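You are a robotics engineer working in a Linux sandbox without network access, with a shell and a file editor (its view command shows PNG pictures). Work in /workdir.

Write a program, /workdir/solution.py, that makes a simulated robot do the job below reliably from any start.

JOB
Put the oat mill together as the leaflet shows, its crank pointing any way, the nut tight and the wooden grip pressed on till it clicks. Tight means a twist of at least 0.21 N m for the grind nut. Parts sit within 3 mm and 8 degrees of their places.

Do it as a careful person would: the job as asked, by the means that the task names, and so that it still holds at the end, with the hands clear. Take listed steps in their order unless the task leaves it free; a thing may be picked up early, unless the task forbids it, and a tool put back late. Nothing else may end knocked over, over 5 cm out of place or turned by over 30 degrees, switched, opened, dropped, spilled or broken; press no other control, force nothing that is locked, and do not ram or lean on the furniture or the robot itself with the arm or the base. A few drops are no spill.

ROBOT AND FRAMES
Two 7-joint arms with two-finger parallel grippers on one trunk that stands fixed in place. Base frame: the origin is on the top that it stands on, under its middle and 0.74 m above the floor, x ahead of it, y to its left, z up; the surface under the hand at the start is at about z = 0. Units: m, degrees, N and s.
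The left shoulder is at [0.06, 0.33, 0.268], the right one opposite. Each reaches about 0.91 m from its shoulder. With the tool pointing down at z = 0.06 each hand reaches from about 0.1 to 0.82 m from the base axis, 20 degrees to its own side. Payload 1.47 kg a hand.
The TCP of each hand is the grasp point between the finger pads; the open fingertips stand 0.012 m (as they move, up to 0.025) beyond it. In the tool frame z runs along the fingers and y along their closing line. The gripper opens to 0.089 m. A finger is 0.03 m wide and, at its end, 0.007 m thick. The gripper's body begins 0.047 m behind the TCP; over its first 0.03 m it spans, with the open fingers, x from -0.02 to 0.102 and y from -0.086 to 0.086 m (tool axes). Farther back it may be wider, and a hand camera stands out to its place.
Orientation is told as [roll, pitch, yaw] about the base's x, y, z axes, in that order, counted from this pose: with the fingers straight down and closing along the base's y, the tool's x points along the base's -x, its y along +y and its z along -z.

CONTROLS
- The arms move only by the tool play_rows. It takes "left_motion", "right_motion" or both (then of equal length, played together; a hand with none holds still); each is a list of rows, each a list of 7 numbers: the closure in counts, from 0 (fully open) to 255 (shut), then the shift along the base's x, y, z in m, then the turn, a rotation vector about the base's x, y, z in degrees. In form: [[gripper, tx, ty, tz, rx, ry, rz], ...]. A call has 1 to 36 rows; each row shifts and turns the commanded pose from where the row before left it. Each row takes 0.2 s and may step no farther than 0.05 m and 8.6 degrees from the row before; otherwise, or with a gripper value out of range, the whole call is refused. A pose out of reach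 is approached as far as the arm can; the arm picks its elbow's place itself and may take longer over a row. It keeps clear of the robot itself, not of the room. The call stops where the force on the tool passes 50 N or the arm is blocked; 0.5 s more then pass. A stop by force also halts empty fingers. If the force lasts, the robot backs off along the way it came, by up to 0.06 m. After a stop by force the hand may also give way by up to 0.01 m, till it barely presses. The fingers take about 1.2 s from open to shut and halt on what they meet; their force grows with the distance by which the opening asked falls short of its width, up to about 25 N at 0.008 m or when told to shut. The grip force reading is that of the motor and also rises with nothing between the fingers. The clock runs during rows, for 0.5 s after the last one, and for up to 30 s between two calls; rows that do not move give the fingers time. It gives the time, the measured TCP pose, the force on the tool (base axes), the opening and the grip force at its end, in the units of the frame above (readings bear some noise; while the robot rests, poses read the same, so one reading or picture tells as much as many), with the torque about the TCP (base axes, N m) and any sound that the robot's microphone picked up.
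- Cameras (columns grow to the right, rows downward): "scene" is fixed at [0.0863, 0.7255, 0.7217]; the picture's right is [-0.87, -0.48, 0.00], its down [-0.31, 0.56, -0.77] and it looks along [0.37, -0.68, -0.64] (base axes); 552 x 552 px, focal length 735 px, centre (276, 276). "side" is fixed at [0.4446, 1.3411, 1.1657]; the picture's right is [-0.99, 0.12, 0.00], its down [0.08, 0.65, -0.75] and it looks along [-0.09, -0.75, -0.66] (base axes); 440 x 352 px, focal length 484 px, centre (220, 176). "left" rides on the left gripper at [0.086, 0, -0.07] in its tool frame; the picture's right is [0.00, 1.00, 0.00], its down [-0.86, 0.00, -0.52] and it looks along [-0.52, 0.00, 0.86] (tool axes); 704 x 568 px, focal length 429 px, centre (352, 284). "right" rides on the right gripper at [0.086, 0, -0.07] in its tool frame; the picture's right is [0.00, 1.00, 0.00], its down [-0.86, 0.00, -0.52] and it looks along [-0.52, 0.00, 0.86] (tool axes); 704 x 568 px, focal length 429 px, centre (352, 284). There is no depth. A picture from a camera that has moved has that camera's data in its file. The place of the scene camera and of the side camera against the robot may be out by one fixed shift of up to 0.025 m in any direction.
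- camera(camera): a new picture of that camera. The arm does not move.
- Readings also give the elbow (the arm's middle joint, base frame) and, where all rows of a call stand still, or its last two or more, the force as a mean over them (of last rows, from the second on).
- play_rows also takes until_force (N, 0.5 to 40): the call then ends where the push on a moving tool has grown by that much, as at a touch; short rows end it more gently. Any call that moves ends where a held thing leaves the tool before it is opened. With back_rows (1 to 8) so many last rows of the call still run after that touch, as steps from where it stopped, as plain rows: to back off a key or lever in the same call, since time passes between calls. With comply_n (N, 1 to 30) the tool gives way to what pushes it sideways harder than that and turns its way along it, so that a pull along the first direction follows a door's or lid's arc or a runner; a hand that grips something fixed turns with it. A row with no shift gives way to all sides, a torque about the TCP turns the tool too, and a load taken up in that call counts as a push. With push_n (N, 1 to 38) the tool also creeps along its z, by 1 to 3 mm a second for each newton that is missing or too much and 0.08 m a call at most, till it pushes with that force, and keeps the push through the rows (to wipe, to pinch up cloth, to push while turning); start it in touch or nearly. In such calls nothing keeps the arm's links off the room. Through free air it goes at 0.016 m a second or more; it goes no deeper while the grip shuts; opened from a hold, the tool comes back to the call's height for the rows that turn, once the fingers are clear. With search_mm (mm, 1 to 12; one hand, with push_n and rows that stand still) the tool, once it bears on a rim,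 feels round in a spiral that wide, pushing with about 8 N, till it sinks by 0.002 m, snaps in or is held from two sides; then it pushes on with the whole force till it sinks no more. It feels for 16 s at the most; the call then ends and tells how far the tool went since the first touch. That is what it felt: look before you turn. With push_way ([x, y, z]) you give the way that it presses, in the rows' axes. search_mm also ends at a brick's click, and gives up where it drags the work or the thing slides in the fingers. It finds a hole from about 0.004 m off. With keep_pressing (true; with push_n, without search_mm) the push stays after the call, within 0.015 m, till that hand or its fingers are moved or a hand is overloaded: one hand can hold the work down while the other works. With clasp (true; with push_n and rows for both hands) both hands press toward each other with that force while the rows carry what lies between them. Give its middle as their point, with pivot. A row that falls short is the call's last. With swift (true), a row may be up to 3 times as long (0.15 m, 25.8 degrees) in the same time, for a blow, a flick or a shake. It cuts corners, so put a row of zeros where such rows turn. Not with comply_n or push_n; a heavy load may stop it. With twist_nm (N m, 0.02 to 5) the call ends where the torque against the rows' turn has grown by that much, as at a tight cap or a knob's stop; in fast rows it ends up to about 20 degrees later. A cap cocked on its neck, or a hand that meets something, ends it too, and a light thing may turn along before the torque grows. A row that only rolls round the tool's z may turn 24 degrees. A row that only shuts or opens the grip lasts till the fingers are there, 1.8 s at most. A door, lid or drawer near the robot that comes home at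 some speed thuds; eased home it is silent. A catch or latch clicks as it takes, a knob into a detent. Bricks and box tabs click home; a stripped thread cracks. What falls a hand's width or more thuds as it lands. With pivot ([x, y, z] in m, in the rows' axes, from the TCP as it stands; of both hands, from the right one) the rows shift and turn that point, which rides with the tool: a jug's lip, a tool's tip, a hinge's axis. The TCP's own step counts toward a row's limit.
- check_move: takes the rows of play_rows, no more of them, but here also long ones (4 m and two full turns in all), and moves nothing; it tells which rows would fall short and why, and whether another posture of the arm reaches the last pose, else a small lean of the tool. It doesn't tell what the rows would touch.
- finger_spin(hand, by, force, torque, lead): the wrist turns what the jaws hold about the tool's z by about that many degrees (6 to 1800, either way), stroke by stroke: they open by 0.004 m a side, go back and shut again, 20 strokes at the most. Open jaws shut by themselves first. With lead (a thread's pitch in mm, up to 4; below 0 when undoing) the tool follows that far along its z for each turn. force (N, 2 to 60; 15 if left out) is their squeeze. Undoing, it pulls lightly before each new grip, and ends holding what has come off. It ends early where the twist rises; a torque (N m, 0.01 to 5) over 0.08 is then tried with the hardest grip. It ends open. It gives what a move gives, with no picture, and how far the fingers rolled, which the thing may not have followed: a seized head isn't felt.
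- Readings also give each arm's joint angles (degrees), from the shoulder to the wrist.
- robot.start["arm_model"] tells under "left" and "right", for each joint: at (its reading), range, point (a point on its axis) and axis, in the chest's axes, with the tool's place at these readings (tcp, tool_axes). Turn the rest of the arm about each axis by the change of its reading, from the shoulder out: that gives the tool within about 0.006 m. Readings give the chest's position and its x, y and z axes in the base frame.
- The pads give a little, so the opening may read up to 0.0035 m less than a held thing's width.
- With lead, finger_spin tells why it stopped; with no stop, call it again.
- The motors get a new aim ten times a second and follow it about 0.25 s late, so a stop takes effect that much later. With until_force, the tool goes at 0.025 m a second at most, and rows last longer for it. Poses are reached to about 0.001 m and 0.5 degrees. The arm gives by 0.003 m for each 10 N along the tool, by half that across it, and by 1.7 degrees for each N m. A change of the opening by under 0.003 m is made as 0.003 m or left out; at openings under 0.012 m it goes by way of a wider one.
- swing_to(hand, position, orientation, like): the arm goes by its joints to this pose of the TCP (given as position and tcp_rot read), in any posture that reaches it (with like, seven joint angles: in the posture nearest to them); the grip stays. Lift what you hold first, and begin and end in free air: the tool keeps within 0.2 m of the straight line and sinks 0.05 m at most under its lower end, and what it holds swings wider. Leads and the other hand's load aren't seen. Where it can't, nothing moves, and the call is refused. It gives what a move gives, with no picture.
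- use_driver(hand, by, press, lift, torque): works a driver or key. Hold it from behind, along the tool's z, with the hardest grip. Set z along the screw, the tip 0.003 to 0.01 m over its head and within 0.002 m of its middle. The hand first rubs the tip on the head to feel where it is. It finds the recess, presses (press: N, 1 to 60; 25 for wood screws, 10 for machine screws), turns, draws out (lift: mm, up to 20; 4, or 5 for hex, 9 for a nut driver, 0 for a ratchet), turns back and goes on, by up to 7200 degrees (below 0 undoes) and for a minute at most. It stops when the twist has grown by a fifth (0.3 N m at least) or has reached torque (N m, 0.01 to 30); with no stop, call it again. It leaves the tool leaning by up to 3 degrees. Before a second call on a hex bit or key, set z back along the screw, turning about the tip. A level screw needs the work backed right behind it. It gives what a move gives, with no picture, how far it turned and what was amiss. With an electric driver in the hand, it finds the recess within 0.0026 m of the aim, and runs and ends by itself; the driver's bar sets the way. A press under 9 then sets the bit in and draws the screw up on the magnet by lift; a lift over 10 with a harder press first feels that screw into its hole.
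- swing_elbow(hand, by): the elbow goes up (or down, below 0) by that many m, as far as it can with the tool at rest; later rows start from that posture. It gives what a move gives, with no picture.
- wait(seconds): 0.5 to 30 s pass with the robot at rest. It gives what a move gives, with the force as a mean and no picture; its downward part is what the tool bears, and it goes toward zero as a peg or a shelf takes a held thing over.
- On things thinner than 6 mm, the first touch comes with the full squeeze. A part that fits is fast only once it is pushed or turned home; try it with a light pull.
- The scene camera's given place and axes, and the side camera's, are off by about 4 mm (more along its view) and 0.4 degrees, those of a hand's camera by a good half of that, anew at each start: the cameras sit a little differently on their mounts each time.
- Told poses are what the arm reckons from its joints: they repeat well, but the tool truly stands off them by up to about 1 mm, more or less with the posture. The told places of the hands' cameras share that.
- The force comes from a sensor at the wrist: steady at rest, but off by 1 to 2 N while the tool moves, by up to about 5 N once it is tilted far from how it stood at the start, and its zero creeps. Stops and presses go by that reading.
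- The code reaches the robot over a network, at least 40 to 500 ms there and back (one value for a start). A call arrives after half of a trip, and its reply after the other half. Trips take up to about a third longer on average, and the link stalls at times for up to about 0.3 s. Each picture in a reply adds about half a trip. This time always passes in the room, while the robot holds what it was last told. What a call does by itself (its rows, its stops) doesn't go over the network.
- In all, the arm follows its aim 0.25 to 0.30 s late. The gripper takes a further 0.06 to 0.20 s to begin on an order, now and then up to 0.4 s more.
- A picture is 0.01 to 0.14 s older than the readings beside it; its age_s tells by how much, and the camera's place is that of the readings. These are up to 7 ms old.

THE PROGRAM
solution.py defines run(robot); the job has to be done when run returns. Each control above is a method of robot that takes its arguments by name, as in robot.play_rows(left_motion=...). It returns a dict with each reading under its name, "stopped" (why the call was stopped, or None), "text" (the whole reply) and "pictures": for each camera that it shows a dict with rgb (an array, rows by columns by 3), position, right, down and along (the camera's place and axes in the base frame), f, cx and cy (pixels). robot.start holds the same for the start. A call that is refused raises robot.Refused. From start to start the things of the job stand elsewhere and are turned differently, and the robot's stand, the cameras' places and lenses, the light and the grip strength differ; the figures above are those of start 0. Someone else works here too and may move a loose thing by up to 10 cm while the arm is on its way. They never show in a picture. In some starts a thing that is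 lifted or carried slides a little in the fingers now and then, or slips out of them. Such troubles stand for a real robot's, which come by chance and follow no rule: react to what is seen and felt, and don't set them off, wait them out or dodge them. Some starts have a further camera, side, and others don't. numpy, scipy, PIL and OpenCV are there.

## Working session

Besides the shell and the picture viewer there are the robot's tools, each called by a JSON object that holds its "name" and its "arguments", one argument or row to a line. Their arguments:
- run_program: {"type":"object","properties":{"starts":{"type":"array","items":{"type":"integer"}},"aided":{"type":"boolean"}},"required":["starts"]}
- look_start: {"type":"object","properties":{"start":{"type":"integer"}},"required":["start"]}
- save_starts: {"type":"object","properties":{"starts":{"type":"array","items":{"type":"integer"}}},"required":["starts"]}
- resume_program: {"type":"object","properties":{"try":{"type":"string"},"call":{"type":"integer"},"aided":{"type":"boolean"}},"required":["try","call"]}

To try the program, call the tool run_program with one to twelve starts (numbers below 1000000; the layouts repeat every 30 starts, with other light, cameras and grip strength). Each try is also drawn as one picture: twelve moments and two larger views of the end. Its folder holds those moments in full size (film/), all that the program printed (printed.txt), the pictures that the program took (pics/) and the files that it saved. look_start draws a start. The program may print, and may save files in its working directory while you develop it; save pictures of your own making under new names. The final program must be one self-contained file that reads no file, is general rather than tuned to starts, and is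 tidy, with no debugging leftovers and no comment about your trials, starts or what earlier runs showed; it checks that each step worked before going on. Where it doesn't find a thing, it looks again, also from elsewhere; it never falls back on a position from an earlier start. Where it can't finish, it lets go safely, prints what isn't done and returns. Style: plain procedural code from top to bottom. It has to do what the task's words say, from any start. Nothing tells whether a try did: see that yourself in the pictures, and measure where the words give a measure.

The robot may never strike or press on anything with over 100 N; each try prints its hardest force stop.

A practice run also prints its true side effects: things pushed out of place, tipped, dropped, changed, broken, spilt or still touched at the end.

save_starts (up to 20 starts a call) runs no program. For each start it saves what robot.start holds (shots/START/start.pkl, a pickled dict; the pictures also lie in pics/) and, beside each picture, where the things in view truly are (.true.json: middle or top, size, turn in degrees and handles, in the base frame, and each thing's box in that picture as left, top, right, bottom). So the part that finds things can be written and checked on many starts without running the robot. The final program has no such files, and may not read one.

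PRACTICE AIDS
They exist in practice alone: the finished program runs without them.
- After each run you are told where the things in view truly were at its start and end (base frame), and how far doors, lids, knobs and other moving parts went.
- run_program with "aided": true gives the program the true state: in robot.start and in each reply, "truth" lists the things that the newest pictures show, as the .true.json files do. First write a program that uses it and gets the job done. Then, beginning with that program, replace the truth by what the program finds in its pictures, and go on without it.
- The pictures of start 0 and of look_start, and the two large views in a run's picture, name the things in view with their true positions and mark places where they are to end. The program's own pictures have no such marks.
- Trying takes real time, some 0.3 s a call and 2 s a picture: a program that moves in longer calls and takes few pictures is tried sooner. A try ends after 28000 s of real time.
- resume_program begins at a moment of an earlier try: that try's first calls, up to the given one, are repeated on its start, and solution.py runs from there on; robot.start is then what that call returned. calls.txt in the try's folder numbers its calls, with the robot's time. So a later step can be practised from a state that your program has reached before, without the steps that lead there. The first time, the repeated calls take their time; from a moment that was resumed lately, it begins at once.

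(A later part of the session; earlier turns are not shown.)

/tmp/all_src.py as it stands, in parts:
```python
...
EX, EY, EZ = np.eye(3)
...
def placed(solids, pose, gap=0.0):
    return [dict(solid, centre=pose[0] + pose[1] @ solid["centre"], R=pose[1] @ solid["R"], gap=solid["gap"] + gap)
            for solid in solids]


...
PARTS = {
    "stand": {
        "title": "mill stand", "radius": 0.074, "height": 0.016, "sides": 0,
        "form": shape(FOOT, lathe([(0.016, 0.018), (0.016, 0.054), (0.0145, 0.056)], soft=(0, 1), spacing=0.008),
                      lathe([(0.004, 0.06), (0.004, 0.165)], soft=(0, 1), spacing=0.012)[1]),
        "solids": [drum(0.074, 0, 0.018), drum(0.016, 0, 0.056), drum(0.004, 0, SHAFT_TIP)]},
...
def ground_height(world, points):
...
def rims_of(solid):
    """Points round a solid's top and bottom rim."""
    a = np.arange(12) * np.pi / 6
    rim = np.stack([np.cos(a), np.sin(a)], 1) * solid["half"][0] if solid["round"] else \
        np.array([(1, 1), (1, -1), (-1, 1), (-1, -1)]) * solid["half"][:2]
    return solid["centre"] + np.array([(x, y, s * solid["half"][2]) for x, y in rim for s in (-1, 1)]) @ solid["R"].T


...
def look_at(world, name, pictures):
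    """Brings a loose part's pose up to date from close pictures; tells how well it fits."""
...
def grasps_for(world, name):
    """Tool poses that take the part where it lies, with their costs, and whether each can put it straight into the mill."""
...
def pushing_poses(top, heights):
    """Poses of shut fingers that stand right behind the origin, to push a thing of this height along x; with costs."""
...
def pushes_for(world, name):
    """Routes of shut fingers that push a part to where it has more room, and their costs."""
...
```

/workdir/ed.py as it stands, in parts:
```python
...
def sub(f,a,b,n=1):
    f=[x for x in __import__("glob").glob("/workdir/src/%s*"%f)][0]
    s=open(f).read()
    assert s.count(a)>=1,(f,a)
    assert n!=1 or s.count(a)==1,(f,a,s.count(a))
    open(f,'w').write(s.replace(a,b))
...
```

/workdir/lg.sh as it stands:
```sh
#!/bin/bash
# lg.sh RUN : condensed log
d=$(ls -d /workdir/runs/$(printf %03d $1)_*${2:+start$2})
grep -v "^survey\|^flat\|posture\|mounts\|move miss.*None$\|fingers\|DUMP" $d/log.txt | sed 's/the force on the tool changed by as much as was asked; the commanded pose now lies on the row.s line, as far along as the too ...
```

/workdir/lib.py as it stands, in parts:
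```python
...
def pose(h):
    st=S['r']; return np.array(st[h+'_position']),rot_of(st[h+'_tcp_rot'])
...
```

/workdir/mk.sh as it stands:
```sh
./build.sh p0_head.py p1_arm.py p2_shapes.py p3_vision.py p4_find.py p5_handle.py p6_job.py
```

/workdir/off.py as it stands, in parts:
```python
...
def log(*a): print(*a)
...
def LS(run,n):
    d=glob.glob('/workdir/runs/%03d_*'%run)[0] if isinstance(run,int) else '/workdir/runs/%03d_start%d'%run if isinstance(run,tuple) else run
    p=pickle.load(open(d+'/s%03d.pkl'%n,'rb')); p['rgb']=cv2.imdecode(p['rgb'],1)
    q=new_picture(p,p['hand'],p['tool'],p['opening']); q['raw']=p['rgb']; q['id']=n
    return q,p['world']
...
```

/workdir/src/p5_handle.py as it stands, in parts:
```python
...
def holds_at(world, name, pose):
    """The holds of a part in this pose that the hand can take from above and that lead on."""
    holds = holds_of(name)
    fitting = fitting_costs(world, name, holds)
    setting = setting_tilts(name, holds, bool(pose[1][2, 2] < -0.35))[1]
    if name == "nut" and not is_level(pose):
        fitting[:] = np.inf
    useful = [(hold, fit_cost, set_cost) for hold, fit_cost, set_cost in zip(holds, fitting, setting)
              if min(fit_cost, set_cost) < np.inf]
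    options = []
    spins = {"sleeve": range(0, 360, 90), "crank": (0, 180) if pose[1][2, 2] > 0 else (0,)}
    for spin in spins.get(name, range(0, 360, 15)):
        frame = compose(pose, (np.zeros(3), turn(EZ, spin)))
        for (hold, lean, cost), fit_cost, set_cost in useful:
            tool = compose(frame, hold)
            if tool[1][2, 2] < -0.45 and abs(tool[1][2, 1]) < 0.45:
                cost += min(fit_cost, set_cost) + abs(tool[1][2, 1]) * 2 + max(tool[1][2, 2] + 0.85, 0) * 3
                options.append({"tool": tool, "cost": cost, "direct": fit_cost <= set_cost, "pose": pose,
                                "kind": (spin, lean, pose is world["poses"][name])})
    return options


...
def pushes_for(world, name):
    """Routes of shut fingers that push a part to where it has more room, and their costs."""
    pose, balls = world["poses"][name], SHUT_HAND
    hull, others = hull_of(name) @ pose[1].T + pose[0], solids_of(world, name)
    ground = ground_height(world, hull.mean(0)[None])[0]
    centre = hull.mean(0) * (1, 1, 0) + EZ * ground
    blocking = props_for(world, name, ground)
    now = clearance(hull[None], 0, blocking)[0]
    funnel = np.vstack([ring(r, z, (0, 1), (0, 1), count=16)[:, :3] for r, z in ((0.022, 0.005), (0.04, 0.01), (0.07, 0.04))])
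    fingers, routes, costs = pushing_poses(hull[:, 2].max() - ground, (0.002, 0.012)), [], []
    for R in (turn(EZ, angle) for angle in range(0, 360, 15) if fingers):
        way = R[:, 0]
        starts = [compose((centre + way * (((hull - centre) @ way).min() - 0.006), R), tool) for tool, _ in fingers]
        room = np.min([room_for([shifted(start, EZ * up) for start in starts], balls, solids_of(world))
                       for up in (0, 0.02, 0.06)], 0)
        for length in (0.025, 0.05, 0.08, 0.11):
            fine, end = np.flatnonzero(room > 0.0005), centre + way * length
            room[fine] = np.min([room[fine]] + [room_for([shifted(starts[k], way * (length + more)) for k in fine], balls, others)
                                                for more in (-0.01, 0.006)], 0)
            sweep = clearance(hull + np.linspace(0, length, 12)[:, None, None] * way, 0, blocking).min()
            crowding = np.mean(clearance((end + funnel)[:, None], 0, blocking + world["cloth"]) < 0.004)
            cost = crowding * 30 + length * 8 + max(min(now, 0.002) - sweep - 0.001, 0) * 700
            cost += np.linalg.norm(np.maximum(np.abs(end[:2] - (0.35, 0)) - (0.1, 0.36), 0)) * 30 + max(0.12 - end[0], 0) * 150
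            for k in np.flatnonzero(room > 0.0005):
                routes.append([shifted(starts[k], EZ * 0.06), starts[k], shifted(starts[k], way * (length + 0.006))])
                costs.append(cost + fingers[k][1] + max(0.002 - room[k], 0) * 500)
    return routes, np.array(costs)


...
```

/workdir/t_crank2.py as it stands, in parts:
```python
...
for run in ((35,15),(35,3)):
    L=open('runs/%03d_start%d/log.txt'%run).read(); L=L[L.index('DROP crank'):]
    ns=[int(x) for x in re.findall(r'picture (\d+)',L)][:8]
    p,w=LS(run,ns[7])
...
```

{"name": "run_program", "arguments": {
  "starts": [3,10,15,5,12,27],
  "aided": true
}}

```text
start 3: the program ran to its end; ended at 540 s after 253 calls; force stops 0; side effects: none; picture: runs/036_start3/film.png
truly, at the start (base frame, m): mill stand middle [0.281, -0.06, 0.085], turned 17.0 degrees; flour pan middle [0.451, 0.335, 0.022], turned -103.0 degrees; grey bed stone middle [0.213, 0.131, 0.016], turned -128.0 degrees; square drive sleeve middle [0.418, -0.395, 0.044], turned -90.0 degrees; beige runner stone middle [0.246, 0.233, 0.021], turned -68.0 degrees; copper hopper middle [0.248, -0.43, 0.026], turned 173.0 degrees; black crank middle [0.418, -0.274, 0.033], turned -90.0 degrees; white collar middle [0.183, -0.327, 0.005], turned -125.0 degrees; grind nut middle [0.211, -0.243, 0.009], turned -106.0 degrees; wooden grip middle [0.347, -0.349, 0.023], turned 110.0 degrees; parts board middle [0.348, 0.218, 0.005], turned -93.0 degrees; parts board middle [0.343, -0.325, 0.013], turned -90.0 degrees; oat mill leaflet middle [0.601, -0.036, 0.133], turned -90.0 degrees; teal washcloth middle [0.305, -0.53, 0.023], its own corners [[0.3, -0.539, 0.003], [0.413, -0.552, 0.005],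 [0.354, -0.583, 0.036], [0.176, -0.557, 0.003]], 26% lying open
truly, at the end (base frame, m): mill stand middle [0.281, -0.059, 0.085], turned 17.0 degrees; flour pan middle [0.281, -0.059, 0.031], turned 167.0 degrees; grey bed stone middle [0.281, -0.06, 0.065], turned -85.0 degrees; square drive sleeve middle [0.281, -0.059, 0.108], turned -33.0 degrees; beige runner stone middle [0.28, -0.059, 0.085], turned -33.0 degrees; copper hopper middle [0.281, -0.058, 0.112], turned 146.0 degrees; black crank middle [0.305, -0.075, 0.141], turned -33.0 degrees; white collar middle [0.183, -0.327, 0.005], turned -125.0 degrees; grind nut middle [0.211, -0.243, 0.009], turned -107.0 degrees; wooden grip middle [0.341, -0.348, 0.023], turned 166.0 degrees; oat mill leaflet middle [0.601, -0.036, 0.133], turned -90.0 degrees; parts board middle [0.343, -0.325, 0.013], turned -90.0 degrees; parts board middle [0.348, 0.218, 0.005], turned -93.0 degrees
test drop crank 2
Mishap: the black crank is not in the fingers

start 10: the program ran to its end; ended at 532 s after 264 calls; force stops 0; side effects: none; picture: runs/036_start10/film.png
truly, at the start (base frame, m): mill stand middle [0.213, 0.055, 0.085], turned -6.0 degrees; flour pan middle [0.342, 0.35, 0.023], turned 26.0 degrees; grey bed stone middle [0.139, 0.222, 0.009], turned -88.0 degrees; square drive sleeve middle [0.368, -0.345, 0.044], turned -90.0 degrees; beige runner stone middle [0.218, 0.305, 0.021], turned -90.0 degrees; copper hopper middle [0.288, -0.215, 0.026], turned -90.0 degrees; black crank middle [0.368, -0.224, 0.033], turned -90.0 degrees; white collar middle [0.166, -0.288, 0.01], turned 75.0 degrees; grind nut middle [0.186, -0.207, 0.018], turned -90.0 degrees; wooden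 grip middle [0.311, -0.333, 0.023], turned 14.0 degrees; oat mill leaflet middle [0.536, -0.054, 0.133], turned -88.0 degrees; parts board middle [0.293, 0.275, 0.005], turned -90.0 degrees; parts board middle [0.293, -0.275, 0.013], turned -90.0 degrees
truly, at the end (base frame, m): mill stand middle [0.213, 0.055, 0.085], turned -6.0 degrees; flour pan middle [0.212, 0.054, 0.031], turned 161.0 degrees; grey bed stone middle [0.213, 0.055, 0.065], turned -78.0 degrees; square drive sleeve middle [0.213, 0.054, 0.108], turned -14.0 degrees; beige runner stone middle [0.214, 0.054, 0.085], turned 77.0 degrees; copper hopper middle [0.213, 0.054, 0.112], turned -13.0 degrees; black crank middle [0.206, 0.026, 0.141], turned -104.0 degrees; white collar middle [0.166, -0.288, 0.01], turned 75.0 degrees; grind nut middle [0.186, -0.207, 0.018], turned -90.0 degrees; wooden grip middle [0.314, -0.328, 0.023], turned 58.0 degrees; parts board middle [0.293, 0.275, 0.005], turned -90.0 degrees; oat mill leaflet middle [0.536, -0.054, 0.133], turned -88.0 degrees; parts board middle [0.293, -0.275, 0.013], turned -90.0 degrees
Mishap: the arm does not get over the grey bed stone
test drop crank 0
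Mishap: the black crank is not in the fingers

start 15: the program ran to its end; ended at 465 s after 242 calls; force stops 0; side effects: none; picture: runs/036_start15/film.png
truly, at the start (base frame, m): mill stand middle [0.39, -0.044, 0.085], turned 93.0 degrees; flour pan middle [0.435, 0.382, 0.023], turned 19.0 degrees; grey bed stone middle [0.322, 0.185, 0.019], turned -83.0 degrees; square drive sleeve middle [0.472, -0.349, 0.044], turned -94.0 degrees; beige runner stone middle [0.275, 0.288, 0.021], turned -135.0 degrees; copper hopper middle [0.307, -0.392, 0.024], turned 74.0 degrees; black crank middle [0.48, -0.228, 0.033], turned -94.0 degrees; white collar middle [0.283, -0.186, 0.012], turned 79.0 degrees; grind nut middle [0.304, -0.249, 0.018], turned -123.0 degrees; wooden grip middle [0.472, -0.431, 0.013], turned -130.0 degrees; parts board middle [0.402, -0.274, 0.013], turned -94.0 degrees; parts board middle [0.383, 0.263, 0.005], turned -83.0 degrees; oat mill leaflet middle [0.652, -0.008, 0.133], turned -90.0 degrees; teal washcloth middle [0.355, -0.48, 0.023], its own corners [[0.35, -0.489, 0.003], [0.463, -0.502, 0.005], [0.404, -0.533, 0.036], [0.226, -0.507, 0.003]], 26% lying open
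truly, at the end (base frame, m): mill stand middle [0.39, -0.044, 0.085], turned 93.0 degrees; flour pan middle [0.391, -0.044, 0.031], turned -41.0 degrees; grey bed stone middle [0.39, -0.045, 0.065], turned -129.0 degrees; square drive sleeve middle [0.391, -0.045, 0.108], turned -46.0 degrees; beige runner stone middle [0.391, -0.045, 0.085], turned -135.0 degrees; copper hopper middle [0.391, -0.045, 0.112], turned 133.0 degrees; black crank middle [0.41, -0.066, 0.141], turned -46.0 degrees; white collar middle [0.283, -0.186, 0.012], turned 79.0 degrees; grind nut middle [0.304, -0.249, 0.018], turned -123.0 degrees; wooden grip middle [0.472, -0.431, 0.013], turned -130.0 degrees; oat mill leaflet middle [0.652, -0.008, 0.133], turned -90.0 degrees; parts board middle [0.402, -0.274, 0.013], turned -94.0 degrees; parts board middle [0.383, 0.263, 0.005], turned -83.0 degrees
test drop crank 1
Mishap: the black crank is not in the fingers

start 5: the program ran to its end; ended at 864 s after 362 calls; force stops 0; side effects: none; picture: runs/036_start5/film.png
truly, at the start (base frame, m): mill stand middle [0.41, -0.021, 0.085], turned -158.0 degrees; flour pan middle [0.459, 0.356, 0.023], turned -33.0 degrees; grey bed stone middle [0.235, 0.23, 0.009], turned -134.0 degrees; square drive sleeve middle [0.468, -0.345, 0.044], turned -90.0 degrees; beige runner stone middle [0.318, 0.318, 0.021], turned -91.0 degrees; copper hopper middle [0.388, -0.215, 0.026], turned -90.0 degrees; black crank middle [0.468, -0.224, 0.033], turned -90.0 degrees; white collar middle [0.235, -0.227, 0.005], turned 10.0 degrees; grind nut middle [0.262, -0.316, 0.01], turned 40.0 degrees; wooden grip middle [0.417, -0.353, 0.023], turned -137.0 degrees; parts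 board middle [0.392, 0.286, 0.005], turned -91.0 degrees; oat mill leaflet middle [0.634, 0.017, 0.133], turned -91.0 degrees; parts board middle [0.393, -0.275, 0.013], turned -90.0 degrees; teal washcloth middle [0.355, -0.48, 0.023], its own corners [[0.35, -0.489, 0.003], [0.463, -0.502, 0.005], [0.404, -0.533, 0.036], [0.226, -0.507, 0.003]], 26% lying open
truly, at the end (base frame, m): mill stand middle [0.41, -0.021, 0.085], turned -159.0 degrees; flour pan middle [0.41, -0.02, 0.031], turned 116.0 degrees; grey bed stone middle [0.41, -0.021, 0.065], turned -59.0 degrees; square drive sleeve middle [0.41, -0.02, 0.108], turned -37.0 degrees; beige runner stone middle [0.411, -0.02, 0.085], turned -127.0 degrees; copper hopper middle [0.41, -0.02, 0.112], turned -38.0 degrees; black crank middle [0.387, -0.003, 0.141], turned 143.0 degrees; white collar middle [0.235, -0.227, 0.005], turned 10.0 degrees; grind nut middle [0.262, -0.316, 0.01], turned 40.0 degrees; wooden grip middle [0.412, -0.358, 0.023], turned -146.0 degrees; oat mill leaflet middle [0.64, 0.018, 0.133], turned -91.0 degrees; parts board middle [0.393, -0.277, 0.013], turned -90.0 degrees; parts board middle [0.392, 0.286, 0.005], turned -91.0 degrees
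test drop crank 0
Mishap: the black crank is not in the fingers
Mishap: the fingers can't get round the black crank
Mishap: the fingers can't get round the black crank
Mishap: the fingers can't get round the black crank
Mishap: the fingers can't get round the black crank
Mishap: the fingers can't get round the black crank
Mishap: the fingers can't get round the black crank

start 12: the program ran to its end; ended at 939 s after 352 calls; force stops 0; side effects: none; picture: runs/036_start12/film.png
truly, at the start (base frame, m): mill stand middle [0.337, 0.199, 0.085], turned 109.0 degrees; flour pan middle [0.408, 0.457, 0.023], turned 91.0 degrees; grey bed stone middle [0.273, 0.355, 0.019], turned -90.0 degrees; square drive sleeve middle [0.418, -0.195, 0.044], turned -90.0 degrees; beige runner stone middle [0.191, 0.37, 0.011], turned -34.0 degrees; copper hopper middle [0.284, -0.107, 0.026], turned 2.0 degrees; black crank middle [0.418, -0.074, 0.033], turned -90.0 degrees; white collar middle [0.194, -0.052, 0.005], turned -147.0 degrees; grind nut middle [0.201, -0.167, 0.008], turned 159.0 degrees; wooden grip middle [0.486, -0.162, 0.013], turned 15.0 degrees; oat mill leaflet middle [0.598, 0.201, 0.133], turned -90.0 degrees; parts board middle [0.343, -0.125, 0.013], turned -90.0 degrees; parts board middle [0.343, 0.425, 0.005], turned -90.0 degrees; teal washcloth middle [0.305, -0.33, 0.023], its own corners [[0.3, -0.339, 0.003], [0.413, -0.352, 0.005], [0.354, -0.383, 0.036], [0.176, -0.357, 0.003]], 26% lying open
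truly, at the end (base frame, m): mill stand middle [0.337, 0.199, 0.085], turned 109.0 degrees; flour pan middle [0.336, 0.2, 0.031], turned 46.0 degrees; grey bed stone middle [0.336, 0.199, 0.065], turned -75.0 degrees; square drive sleeve middle [0.337, 0.2, 0.108], turned 44.0 degrees; beige runner stone middle [0.337, 0.2, 0.085], turned -134.0 degrees; copper hopper middle [0.337, 0.2, 0.112], turned -46.0 degrees; black crank middle [0.378, 0.013, 0.013], turned 176.0 degrees; white collar middle [0.194, -0.052, 0.005], turned -147.0 degrees; grind nut middle [0.201, -0.167, 0.008], turned 159.0 degrees; wooden grip middle [0.486, -0.162, 0.013], turned 15.0 degrees
test drop crank 2
Mishap: the black crank is not in the fingers
Mishap: the fingers can't get round the black crank
Mishap: the fingers can't get round the black crank
Mishap: the fingers can't get round the black crank
Mishap: the fingers can't get round the black crank
Mishap: the fingers can't get round the black crank
Mishap: the fingers can't get round the black crank
Stopped, as the fingers can't get round the black crank. Not done: black crank, white collar, grind nut, wooden grip.

start 27: the program ran to its end; ended at 508 s after 256 calls; force stops 0; side effects: none; picture: runs/036_start27/film.png
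truly, at the start (base frame, m): mill stand middle [0.247, -0.026, 0.085], turned -47.0 degrees; flour pan middle [0.453, 0.296, 0.023], turned -8.0 degrees; grey bed stone middle [0.237, 0.19, 0.019], turned -176.0 degrees; square drive sleeve middle [0.418, -0.395, 0.044], turned -90.0 degrees; beige runner stone middle [0.199, 0.287, 0.011], turned -155.0 degrees; copper hopper middle [0.343, -0.215, 0.026], turned -77.0 degrees; black crank middle [0.418, -0.274, 0.033], turned -90.0 degrees; white collar middle [0.218, -0.37, 0.011], turned 30.0 degrees; grind nut middle [0.23, -0.257, 0.018], turned 145.0 degrees; wooden grip middle [0.272, -0.414, 0.023], turned -42.0 degrees; oat mill leaflet middle [0.595, -0.054, 0.133], turned -90.0 degrees; parts board middle [0.343, -0.325, 0.013], turned -90.0 degrees; parts board middle [0.346, 0.237, 0.005], turned -93.0 degrees; teal washcloth middle [0.305, -0.53, 0.023], its own corners [[0.3, -0.539, 0.003], [0.413, -0.552, 0.005], [0.354, -0.583, 0.036], [0.176, -0.557, 0.003]], 26% lying open
truly, at the end (base frame, m): mill stand middle [0.247, -0.026, 0.085], turned -47.0 degrees; flour pan middle [0.247, -0.026, 0.031], turned -172.0 degrees; grey bed stone middle [0.246, -0.026, 0.065], turned 178.0 degrees; square drive sleeve middle [0.247, -0.026, 0.108], turned -18.0 degrees; beige runner stone middle [0.248, -0.026, 0.085], turned 74.0 degrees; copper hopper middle [0.248, -0.026, 0.112], turned -17.0 degrees; black crank middle [0.239, -0.053, 0.141], turned -108.0 degrees; white collar middle [0.218, -0.37, 0.011], turned 30.0 degrees; grind nut middle [0.23, -0.257, 0.018], turned 144.0 degrees; wooden grip middle [0.278, -0.413, 0.023], turned 4.0 degrees; parts board middle [0.346, 0.237, 0.005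], turned -93.0 degrees; oat mill leaflet middle [0.595, -0.054, 0.133], turned -90.0 degrees; parts board middle [0.343, -0.325, 0.013], turned -90.0 degrees; bath bomb press leaflet middle [0.592, 0.4, 0.893], turned -90.0 degrees
test drop crank 0
Mishap: the black crank is not in the fingers
```

```bash
cd /workdir && for s in 5 12; do echo "#### $s"; W=200 ./lg.sh 36 $s | sed -n '/DROP crank/,$p' | grep -v "picture\|lower\|CHECK" | head -70; done
```

```text
#### 5
DROP crank 0 [ 0.4671 -0.1955 0.1054]
 mill [(0.97, array([-0.1, 0.1, -0. ])), (0.87, array([ 0.2, 0.9, -0. ]))]
 on shaft [(0.0, 128.0), (0.0, 128.0)]
find again crank right 0.75 (array([ 0.494, -0.12 , 0.019]), array([ 0.05, 0.09, -0.99])) ERR [ 0.1 -0.3 0.1] tilt 174/173
 look at crank 0.72 [ 493.8 -120.7 18.2] [ 0.03 0.11 -0.99] 72.8 moved 0.8 ERR [-0.3 -0.9 -0. ] tilt 173/173
 look at crank 0.69 [ 494.2 -120.5 17.3] [ 0.03 0.1 -0.99] 72.8 moved 1.0 ERR [ 0.1 -0.7 -1.2] tilt 174/173
 push crank [ 0.5207 -0.0284 0.0268] [ 0.5126 -0.0584 0.0268] [ 0. 0. -1.] 5.292538206399361
 look at crank 0.72 [ 486.9 -144.2 17.9] [ 0.07 0.1 -0.99] 71.4 moved 0.9 ERR [-0. -1.7 -0.2] tilt 173/173
 look at crank 0.67 [ 487.3 -143.9 17.4] [ 0.03 0.11 -0.99] 71.5 moved 0.7 ERR [-0.2 -1.2 -0.8] tilt 173/173
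 look at crank 0.73 [ 486.8 -144.9 19.1] [ 0.09 0.08 -0.99] 71.4 moved 2.2 ERR [ 0.1 -2.6 0.8] tilt 173/173
 look at crank 0.68 [ 487.4 -143.9 17.4] [ 0.04 0.1 -0.99] 71.4 moved 2.1 ERR [ 0. -1.3 -0.8] tilt 173/173
 push crank [ 0.5335 -0.0935 0.0368] [ 0.5036 -0.1015 0.0368] [ 0. 0. -1.] 5.351753397430794
 move miss [-0.7 -0.3 7.9 -0.1 -0.1 0.1] r13: the force on the tool changed by as much as was asked; the
 look at crank 0.81 [ 487. -144.5 18.5] [ 0.1 0.08 -0.99] 71.5 moved 5.5 ERR [ 0.4 -2.1 0.2] tilt 172/173
 look at crank 0.67 [ 487.5 -144. 17.6] [ 0.03 0.1 -0.99] 71.5 moved 1.1 ERR [ 0. -1.4 -0.7] tilt 173/173
 look at crank 0.73 [ 486.9 -144.2 17.8] [ 0.07 0.1 -0.99] 71.4 moved 0.5 ERR [-0.1 -1.6 -0.3] tilt 173/173
 look at crank 0.69 [ 487.2 -143.9 17.3] [ 0.04 0.11 -0.99] 71.4 moved 0.6 ERR [-0.2 -1.2 -0.8] tilt 173/173
 push crank [ 0.5334 -0.0934 0.0368] [ 0.5034 -0.1014 0.0368] [ 0. 0. -1.] 5.26040989565792
 move miss [-0.7 0.4 0.1 -0.1 -0.1 0. ] r13: the force on the tool changed by as much as was asked; the
 look at crank 0.77 [ 487.3 -144.2 18.1] [-0.06 0.14 -0.99] 71.8 moved 5.9 ERR [-1.5 -1.1 0.1] tilt 171/173
 look at crank 0.68 [ 487.3 -144. 17.8] [ 0.01 0.11 -0.99] 71.6 moved 0.7 ERR [-0.5 -1.3 -0.4] tilt 173/173
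 look at crank 0.7 [ 487. -144.4 17.5] [ 0.01 0.11 -0.99] 71.5 moved 0.6 ERR [-0.7 -1.7 -0.7] tilt 173/173
 look at crank 0.7 [ 487.3 -144. 17. ] [ 0.03 0.11 -0.99] 71.7 moved 0.8 ERR [-0.3 -1.2 -1.1] tilt 173/173
 push crank [ 0.5332 -0.0934 0.0368] [ 0.5032 -0.1014 0.0368] [ 0. 0. -1.] 4.986450796978505
 look at crank 0.76 [ 480.3 -142.7 18.1] [-0.02 0.11 -0.99] 85.9 moved 18.4 ERR [-0.9 -1.6 -0.2] tilt 173/173
 look at crank 0.67 [ 480.6 -142.4 17.5] [-0.02 0.1 -0.99] 85.6 moved 0.7 ERR [-0.4 -1.3 -0.9] tilt 173/173
 look at crank 0.73 [ 480.5 -142.6 17.5] [ 0.01 0.12 -0.99] 85.6 moved 0.1 ERR [-0.3 -1.4 -0.4] tilt 173/173
 look at crank 0.71 [ 480.5 -142.3 17.3] [ 0. 0.11 -0.99] 85.8 moved 0.3 ERR [-0.3 -1.2 -0.8] tilt 173/173
 push crank [ 0.5158 -0.0798 0.0268] [ 0.4889 -0.0953 0.0268] [ 0. 0. -1.] 4.354581919887374
 look at crank 0.57 [ 475.9 -154. 37.6] [-0.98 -0.16 -0.07] 98.1 moved 29.2 ERR [-10.3 -13.6 19.2] tilt 94/173
 look at crank 0.62 [ 476. -145.1 16.7] [-0.06 0.09 -0.99] 100.3 moved 31.3 ERR [ 0.1 -0.6 -1.8] tilt 173/173
 look at crank 0.81 [ 475.8 -145.5 17.7] [-0.06 0.11 -0.99] 100.2 moved 1.1 ERR [-0. -0.8 -0.4] tilt 173/173
 look at crank 0.71 [ 475.8 -145.2 17.4] [-0.04 0.11 -0.99] 100.4 moved 0.5 ERR [ 0.1 -0.4 -0.6] tilt 173/173
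 push crank [ 0.4957 -0.0942 0.0268] [ 0.3837 -0.1242 0.0268] [ 0. 0. -1.] 4.5897764170784265
 on shaft [(0.0, 128.0), (0.0, 128.0)]
 look at crank 0.57 [ 424.8 -161.7 16.6] [ 0.02 1. -0.06] 178.7 moved 60.5 ERR [ 0.1 -2.6 1.2] tilt 93/25
 on shaft [(0.0, 128.0), (0.0, 128.0)]
 look at crank 0.54 [ 424.5 -149.8 16.5] [-0.14 -0.02 -0.99] 168.4 moved 8.6 ERR [-1.4 1.8 -9. ] tilt 171/25
 look at crank 0.63 [ 424.3 -153.6 6.3] [0.01 0.3 0.95] 173.7 moved 5.6 ERR [-0.4 -0.7 0.6] tilt 17/25
 look at crank 0.81 [ 423.8 -155.5 6.7] [0.02 0.43 0.9 ] 171.7 moved 1.0 ERR [-0.6 -0. -0.3] tilt 25/25
 grasp crank right (180, 35, True) direct True 4.22 of 15 total 4.51 [ 26. 34. 4. 90. 1. 96. -133.] 0.0887
 look at crank 0.85 [ 423.8 -155.5 6.7] [0.02 0.43 0.9 ] 171.7 moved 0.0 ERR [-0.6 -0. -0.3] tilt 25/25
 look at crank 0.85 [ 423.9 -155.5 6.7] [0.02 0.42 0.91] 171.7 moved 0.1 ERR [-0.5 -0.1 -0.2] tilt 24/25
 at grasp None 0.92 0.5 [ 0.2 0.5 -0.4]
 closed 0.032 [0.1 0. 0.1] hold [-17.1197 0. 30.3389] was y 0.4043265423582937
 lifted 0.032 [ 0.2 0.1 -1.3]
 fitting room 0.007 lean 35.1
 in hand 0.0 0.73 [ 0.0243 -0.1064 1.2152] [-0.0106 0.0509 -0.3155]
 in hand 0.05 0.74 [ 0.1044 -0.0931 0.751 ] [ 0.0277 0.3348 -0.2468]
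 mill [(0.73, array([-0.1, 0.4, -0. ])), (0.66, array([-0.5, 2.3, -0. ]))]
 aim sleeve 0.64 [410.4988 -21.1364 74.5006] [ 0.0416 -0.2237 0.5006] 52.9 52.5
 mill [(0.87, array([-0.3, 0.1, -0. ])), (0.79, array([ 0. , -0.1, -0. ]))]
 on shaft [(0.73, 128.1), (0.73, 129.3)]
 look at crank 0.73 [410.2 -20.6 128.1] [-0. 0. 1.] 143.8 moved 1.2 ERR [-0.2 -0.5 -0.4] tilt 0/0
#### 12
DROP crank 2 [0.3266 0.1462 0.1845]
 mill [(0.84, array([-0.2, -0.4, 0. ])), (0.75, array([-0.2, -0.4, 0. ]))]
 on shaft [(0.03, 128.0), (0.06, 171.2)]
find again crank left 0.77 (array([0.406, 0.01 , 0. ]), array([0., 0., 1.])) ERR [-0.5 -1.1 -0.5] tilt 0/0
 look at crank 0.83 [406.8 11.6 0.1] [-0. -0. 1.] 176.2 moved 1.7 ERR [-0.1 0.5 -0.4] tilt 0/0
 look at crank 0.81 [406.9 11.6 0. ] [0. 0. 1.] 176.2 moved 0.0 ERR [-0.1 0.5 -0.5] tilt 0/0
 push crank [ 0.39 -0.0316 0.0368] [ 0.3745 -0.0048 0.0368] [ 0. 0. -1.] 1.7225806451612902
 on shaft [(0.0, 128.0), (0.0, 128.0)]
 look at crank 0.83 [406.9 11.3 0. ] [-0. 0. 1.] 176.2 moved 25.5 ERR [-0.1 0.2 -0.5] tilt 0/0
 look at crank 0.78 [406.9 11.3 0. ] [0. 0. 1.] 176.3 moved 0.1 ERR [-0. 0.2 -0.5] tilt 0/0
 look at crank 0.83 [406.9 11.5 0. ] [-0. 0. 1.] 176.1 moved 0.1 ERR [ 0. 0.4 -0.5] tilt 0/0
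 look at crank 0.8 [406.9 11.5 0.1] [0. 0. 1.] 176.2 moved 0.0 ERR [-0. 0.4 -0.4] tilt 0/0
 push crank [ 0.39 -0.0317 0.0368] [ 0.3745 -0.0048 0.0368] [ 0. 0. -1.] 1.7225806451612902
 on shaft [(0.0, 128.0), (0.0, 128.0)]
 look at crank 0.85 [406.8 11.5 0. ] [0. 0. 1.] 176.1 moved 25.7 ERR [-0.1 0.5 -0.5] tilt 0/0
 look at crank 0.79 [406.8 11.5 0.1] [0. 0. 1.] 176.2 moved 0.1 ERR [-0.2 0.5 -0.4] tilt 0/0
 look at crank 0.84 [406.6 11.5 0.1] [-0. -0. 1.] 176.2 moved 0.1 ERR [-0.3 0.5 -0.4] tilt 0/0
 look at crank 0.78 [406.7 11.6 0.1] [-0. 0. 1.] 176.2 moved 0.0 ERR [-0.3 0.5 -0.4] tilt 0/0
 push crank [ 0.3742 -0.0268 0.0368] [0.3662 0.0031 0.0368] [ 0. 0. -1.] 1.7225806451612902
 on shaft [(0.0, 128.0), (0.0, 128.0)]
 look at crank 0.82 [406.7 11.4 0. ] [0. 0. 1.] 176.4 moved 25.0 ERR [-0.2 0.3 -0.4] tilt 0/0
 look at crank 0.8 [406.8 11.5 0. ] [0. 0. 1.] 176.3 moved 0.1 ERR [-0.2 0.4 -0.5] tilt 0/0
 look at crank 0.82 [406.7 11.2 0. ] [-0. 0. 1.] 176.2 moved 0.3 ERR [-0.2 0.2 -0.5] tilt 0/0
 look at crank 0.79 [406.7 11.3 0. ] [0. 0. 1.] 176.2 moved 0.1 ERR [-0.2 0.2 -0.5] tilt 0/0
 push crank [ 0.3743 -0.0271 0.0368] [0.3663 0.0028 0.0368] [ 0. 0. -1.] 1.7225806451612902
 on shaft [(0.0, 128.0), (0.0, 128.0)]
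 look at crank 0.85 [406.8 11.1 0. ] [0. 0. 1.] 176.2 moved 25.5 ERR [-0.2 0.1 -0.5] tilt 0/0
 look at crank 0.8 [407. 11.3 -0.1] [-0. 0. 1.] 176.3 moved 0.3 ERR [ 0. 0.2 -0.6] tilt 0/0
 look at crank 0.79 [406.9 11.3 0. ] [0. 0. 1.] 176.4 moved 0.2 ERR [-0. 0.1 -0.5] tilt 0/0
 look at crank 0.78 [406.9 11.5 -0. ] [ 0. -0. 1.] 176.1 moved 0.3 ERR [-0.1 0.5 -0.5] tilt 0/0
 push crank [ 0.3634 -0.0174 0.0368] [0.3634 0.0136 0.0368] [ 0. 0. -1.] 1.7225806451612902
 on shaft [(0.0, 128.0), (0.0, 128.0)]
 look at crank 0.82 [406.7 11.5 0. ] [-0. 0. 1.] 176.3 moved 24.9 ERR [-0.3 0.3 -0.5] tilt 0/0
 look at crank 0.8 [406.7 11.6 0.1] [0. 0. 1.] 176.4 moved 0.2 ERR [-0.2 0.5 -0.4] tilt 0/0
 look at crank 0.83 [406.9 11.6 0. ] [ 0. -0. 1.] 176.1 moved 0.2 ERR [-0.1 0.5 -0.5] tilt 0/0
 look at crank 0.77 [406.8 11.6 0. ] [ 0. -0. 1.] 176.2 moved 0.0 ERR [-0.1 0.5 -0.4] tilt 0/0
 push crank [ 0.3633 -0.0174 0.0368] [0.3633 0.0136 0.0368] [ 0. 0. -1.] 1.7225806451612902
 on shaft [(0.0, 128.0), (0.0, 128.0)]
 look at crank 0.87 [406.4 11.3 0. ] [-0. -0. 1.] 176.3 moved 25.8 ERR [-0.5 0.2 -0.5] tilt 0/0
 look at crank 0.8 [406.6 11.4 -0. ] [ 0. -0. 1.] 176.3 moved 0.2 ERR [-0.3 0.3 -0.5] tilt 0/0
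 look at crank 0.84 [406.8 11.5 0. ] [0. 0. 1.] 176.3 moved 0.3 ERR [-0.1 0.4 -0.5] tilt 0/0
 look at crank 0.84 [406.9 11.4 -0. ] [0. 0. 1.] 176.3 moved 0.2 ERR [-0.1 0.3 -0.5] tilt 0/0
 push crank [ 0.39 -0.0318 0.0368] [ 0.3745 -0.005 0.0368] [ 0. 0. -1.] 1.7225806451612902
 on shaft [(0.0, 128.0), (0.0, 128.0)]
 look at crank 0.84 [407. 11.4 0. ] [0. 0. 1.] 176.2 moved 25.5 ERR [ 0. 0.3 -0.5] tilt 0/0
 look at crank 0.8 [406.9 11.4 0.1] [0. 0. 1.] 176.2 moved 0.1 ERR [-0.1 0.3 -0.4] tilt 0/0
```

```bash
cd /workdir && cat ed.py && python3 - <<'E'
from ed import *
sub('p5','''    ground = ground_height(world, hull.mean(0)[None])[0]
    centre = hull.mean(0) * (1, 1, 0) + EZ * ground
''','''    bulk = rims_of(placed(PARTS[name]["solids"], pose)[0]) if name == "crank" else hull
    ground = ground_height(world, bulk.mean(0)[None])[0]
    centre = bulk.mean(0) * (1, 1, 0) + EZ * ground
''')
sub('p5','pushing_poses(hull[:, 2].max() - ground,','pushing_poses(bulk[:, 2].max() - ground,')
sub('p5','(((hull - centre) @ way).min() - 0.006)','(((bulk - centre) @ way).min() - 0.006)')
sub('p5','''    spins = {"sleeve": range(0, 360, 90), "crank": (0, 180) if pose[1][2, 2] > 0 else (0,)}
''','''    spins = {"sleeve": range(0, 360, 90), "crank": (0, -18, 18) + (180, 162, 198) * bool(pose[1][2, 2] > 0)}
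''')
sub('p5','''                cost += min(fit_cost, set_cost) + abs(tool[1][2, 1]) * 2 + max(tool[1][2, 2] + 0.85, 0) * 3
''','''                cost += min(fit_cost, set_cost) + abs(tool[1][2, 1]) * 2 + max(tool[1][2, 2] + 0.85, 0) * 3
                cost += 2.0 * (name == "crank" and spin % 180 != 0)
''')
E
cat > t_crank3.py <<'E'
exec(open('off.py').read())
import time,re
for run in ((36,12),(36,5),(35,15),(35,3)):
    L=open('runs/%03d_start%d/log.txt'%run).read(); L=L[L.index('DROP crank'):]
    ns=[int(x) for x in re.findall(r'picture (\d+)',L)][:8]
    p,w=LS(run,ns[4 if run[0]==36 else 7])
    s=look_at(w,'crank',[p]); pose=w['poses']['crank']
    print(run,[(g['kind'][:2],round(float(g['cost']),1)) for g in grasps_for(w,'crank')])
    t=time.time(); routes,costs=pushes_for(w,'crank'); 
    for k in np.argsort(costs)[:3]: print('  push',routes[k][1][0],routes[k][2][0],routes[k][1][1][:,2],costs[k].round(2))
    print(time.time()-t)
E
python3 t_crank3.py
```

```text
import re
def sub(f,a,b,n=1):
    f=[x for x in __import__("glob").glob("/workdir/src/%s*"%f)][0]
    s=open(f).read()
    assert s.count(a)>=1,(f,a)
    assert n!=1 or s.count(a)==1,(f,a,s.count(a))
    open(f,'w').write(s.replace(a,b))
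def func(f,name,new):
    f=[x for x in __import__("glob").glob("/workdir/src/%s*"%f)][0]
    s=open(f).read()
    m=re.search(r'^def %s\(.*?(?=^\n\n|\Z)'%name,s,re.S|re.M)
    open(f,'w').write(s[:m.start()]+new.lstrip('\n')+s[m.end():])
  look at crank 0.79 [406.9  11.6   0. ] [0. 0. 1.] 176.2 moved 0.1 ERR [-0.   0.5 -0.5] tilt 0/0
(36, 12) []
  push [0.4428 0.002  0.0268] [0.3308 0.032  0.0268] [ 0.  0. -1.] 2.29
  push [0.4428 0.002  0.0268] [0.3308 0.032  0.0268] [ 0.  0. -1.] 2.29
  push [0.4397 0.0105 0.0268] [0.3912 0.0385 0.0268] [ 0.  0. -1.] 2.42
3.343799352645874
  look at crank 0.73 [ 494.6 -120.1   18. ] [ 0.04  0.11 -0.99] 72.6 moved 1.1 ERR [ 0.7 -0.2 -0. ] tilt 173/173
(36, 5) []
  push [ 0.5228 -0.1353  0.0268] [ 0.496  -0.1198  0.0268] [ 0.  0. -1.] 3.56
  push [ 0.5228 -0.1353  0.0268] [ 0.496  -0.1198  0.0268] [ 0.  0. -1.] 3.56
  push [ 0.5264 -0.1276  0.0268] [ 0.4964 -0.1196  0.0268] [ 0.  0. -1.] 3.69
6.724795818328857
  look at crank 0.75 [505.6  32.   17.7] [-0.07 -0.1  -0.99] -118.8 moved 0.7 ERR [-0.1  0.6 -0.3] tilt 173/174
(35, 15) [((-18, 130), 18.5)]
  push [0.5215 0.0028 0.0268] [0.4785 0.0772 0.0268] [ 0.  0. -1.] 1.88
  push [ 0.524  -0.0016  0.0268] [0.481  0.0729 0.0268] [ 0.  0. -1.] 2.01
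  push [ 0.524  -0.0016  0.0268] [0.481  0.0729 0.0268] [ 0.  0. -1.] 2.01
6.950282335281372
  look at crank 0.76 [345.8   1.3  17.9] [ 0.09 -0.08 -0.99] -52.3 moved 0.5 ERR [ 0.6 -0.4 -0.1] tilt 173/173
(35, 3) []
  push [0.3237 0.0319 0.0267] [ 0.3845 -0.0289  0.0267] [-0.2418 -0.2418 -0.9397] 1.95
  push [0.3237 0.0319 0.0267] [ 0.3845 -0.0289  0.0267] [-0.2418 -0.2418 -0.9397] 1.95
  push [0.3237 0.0319 0.0267] [ 0.4058 -0.0501  0.0267] [-0.2418 -0.2418 -0.9397] 2.19
5.569840669631958
```

```bash
cd /workdir && ./mk.sh && cat >> solution.py <<'E'

DROPS = (7, 1, ("crank",), (0, 1, 1, 2))
LAST = "crank"
E
python3 -c "import ast;ast.parse(open('/workdir/solution.py').read())"
```

```text
(no output)
```

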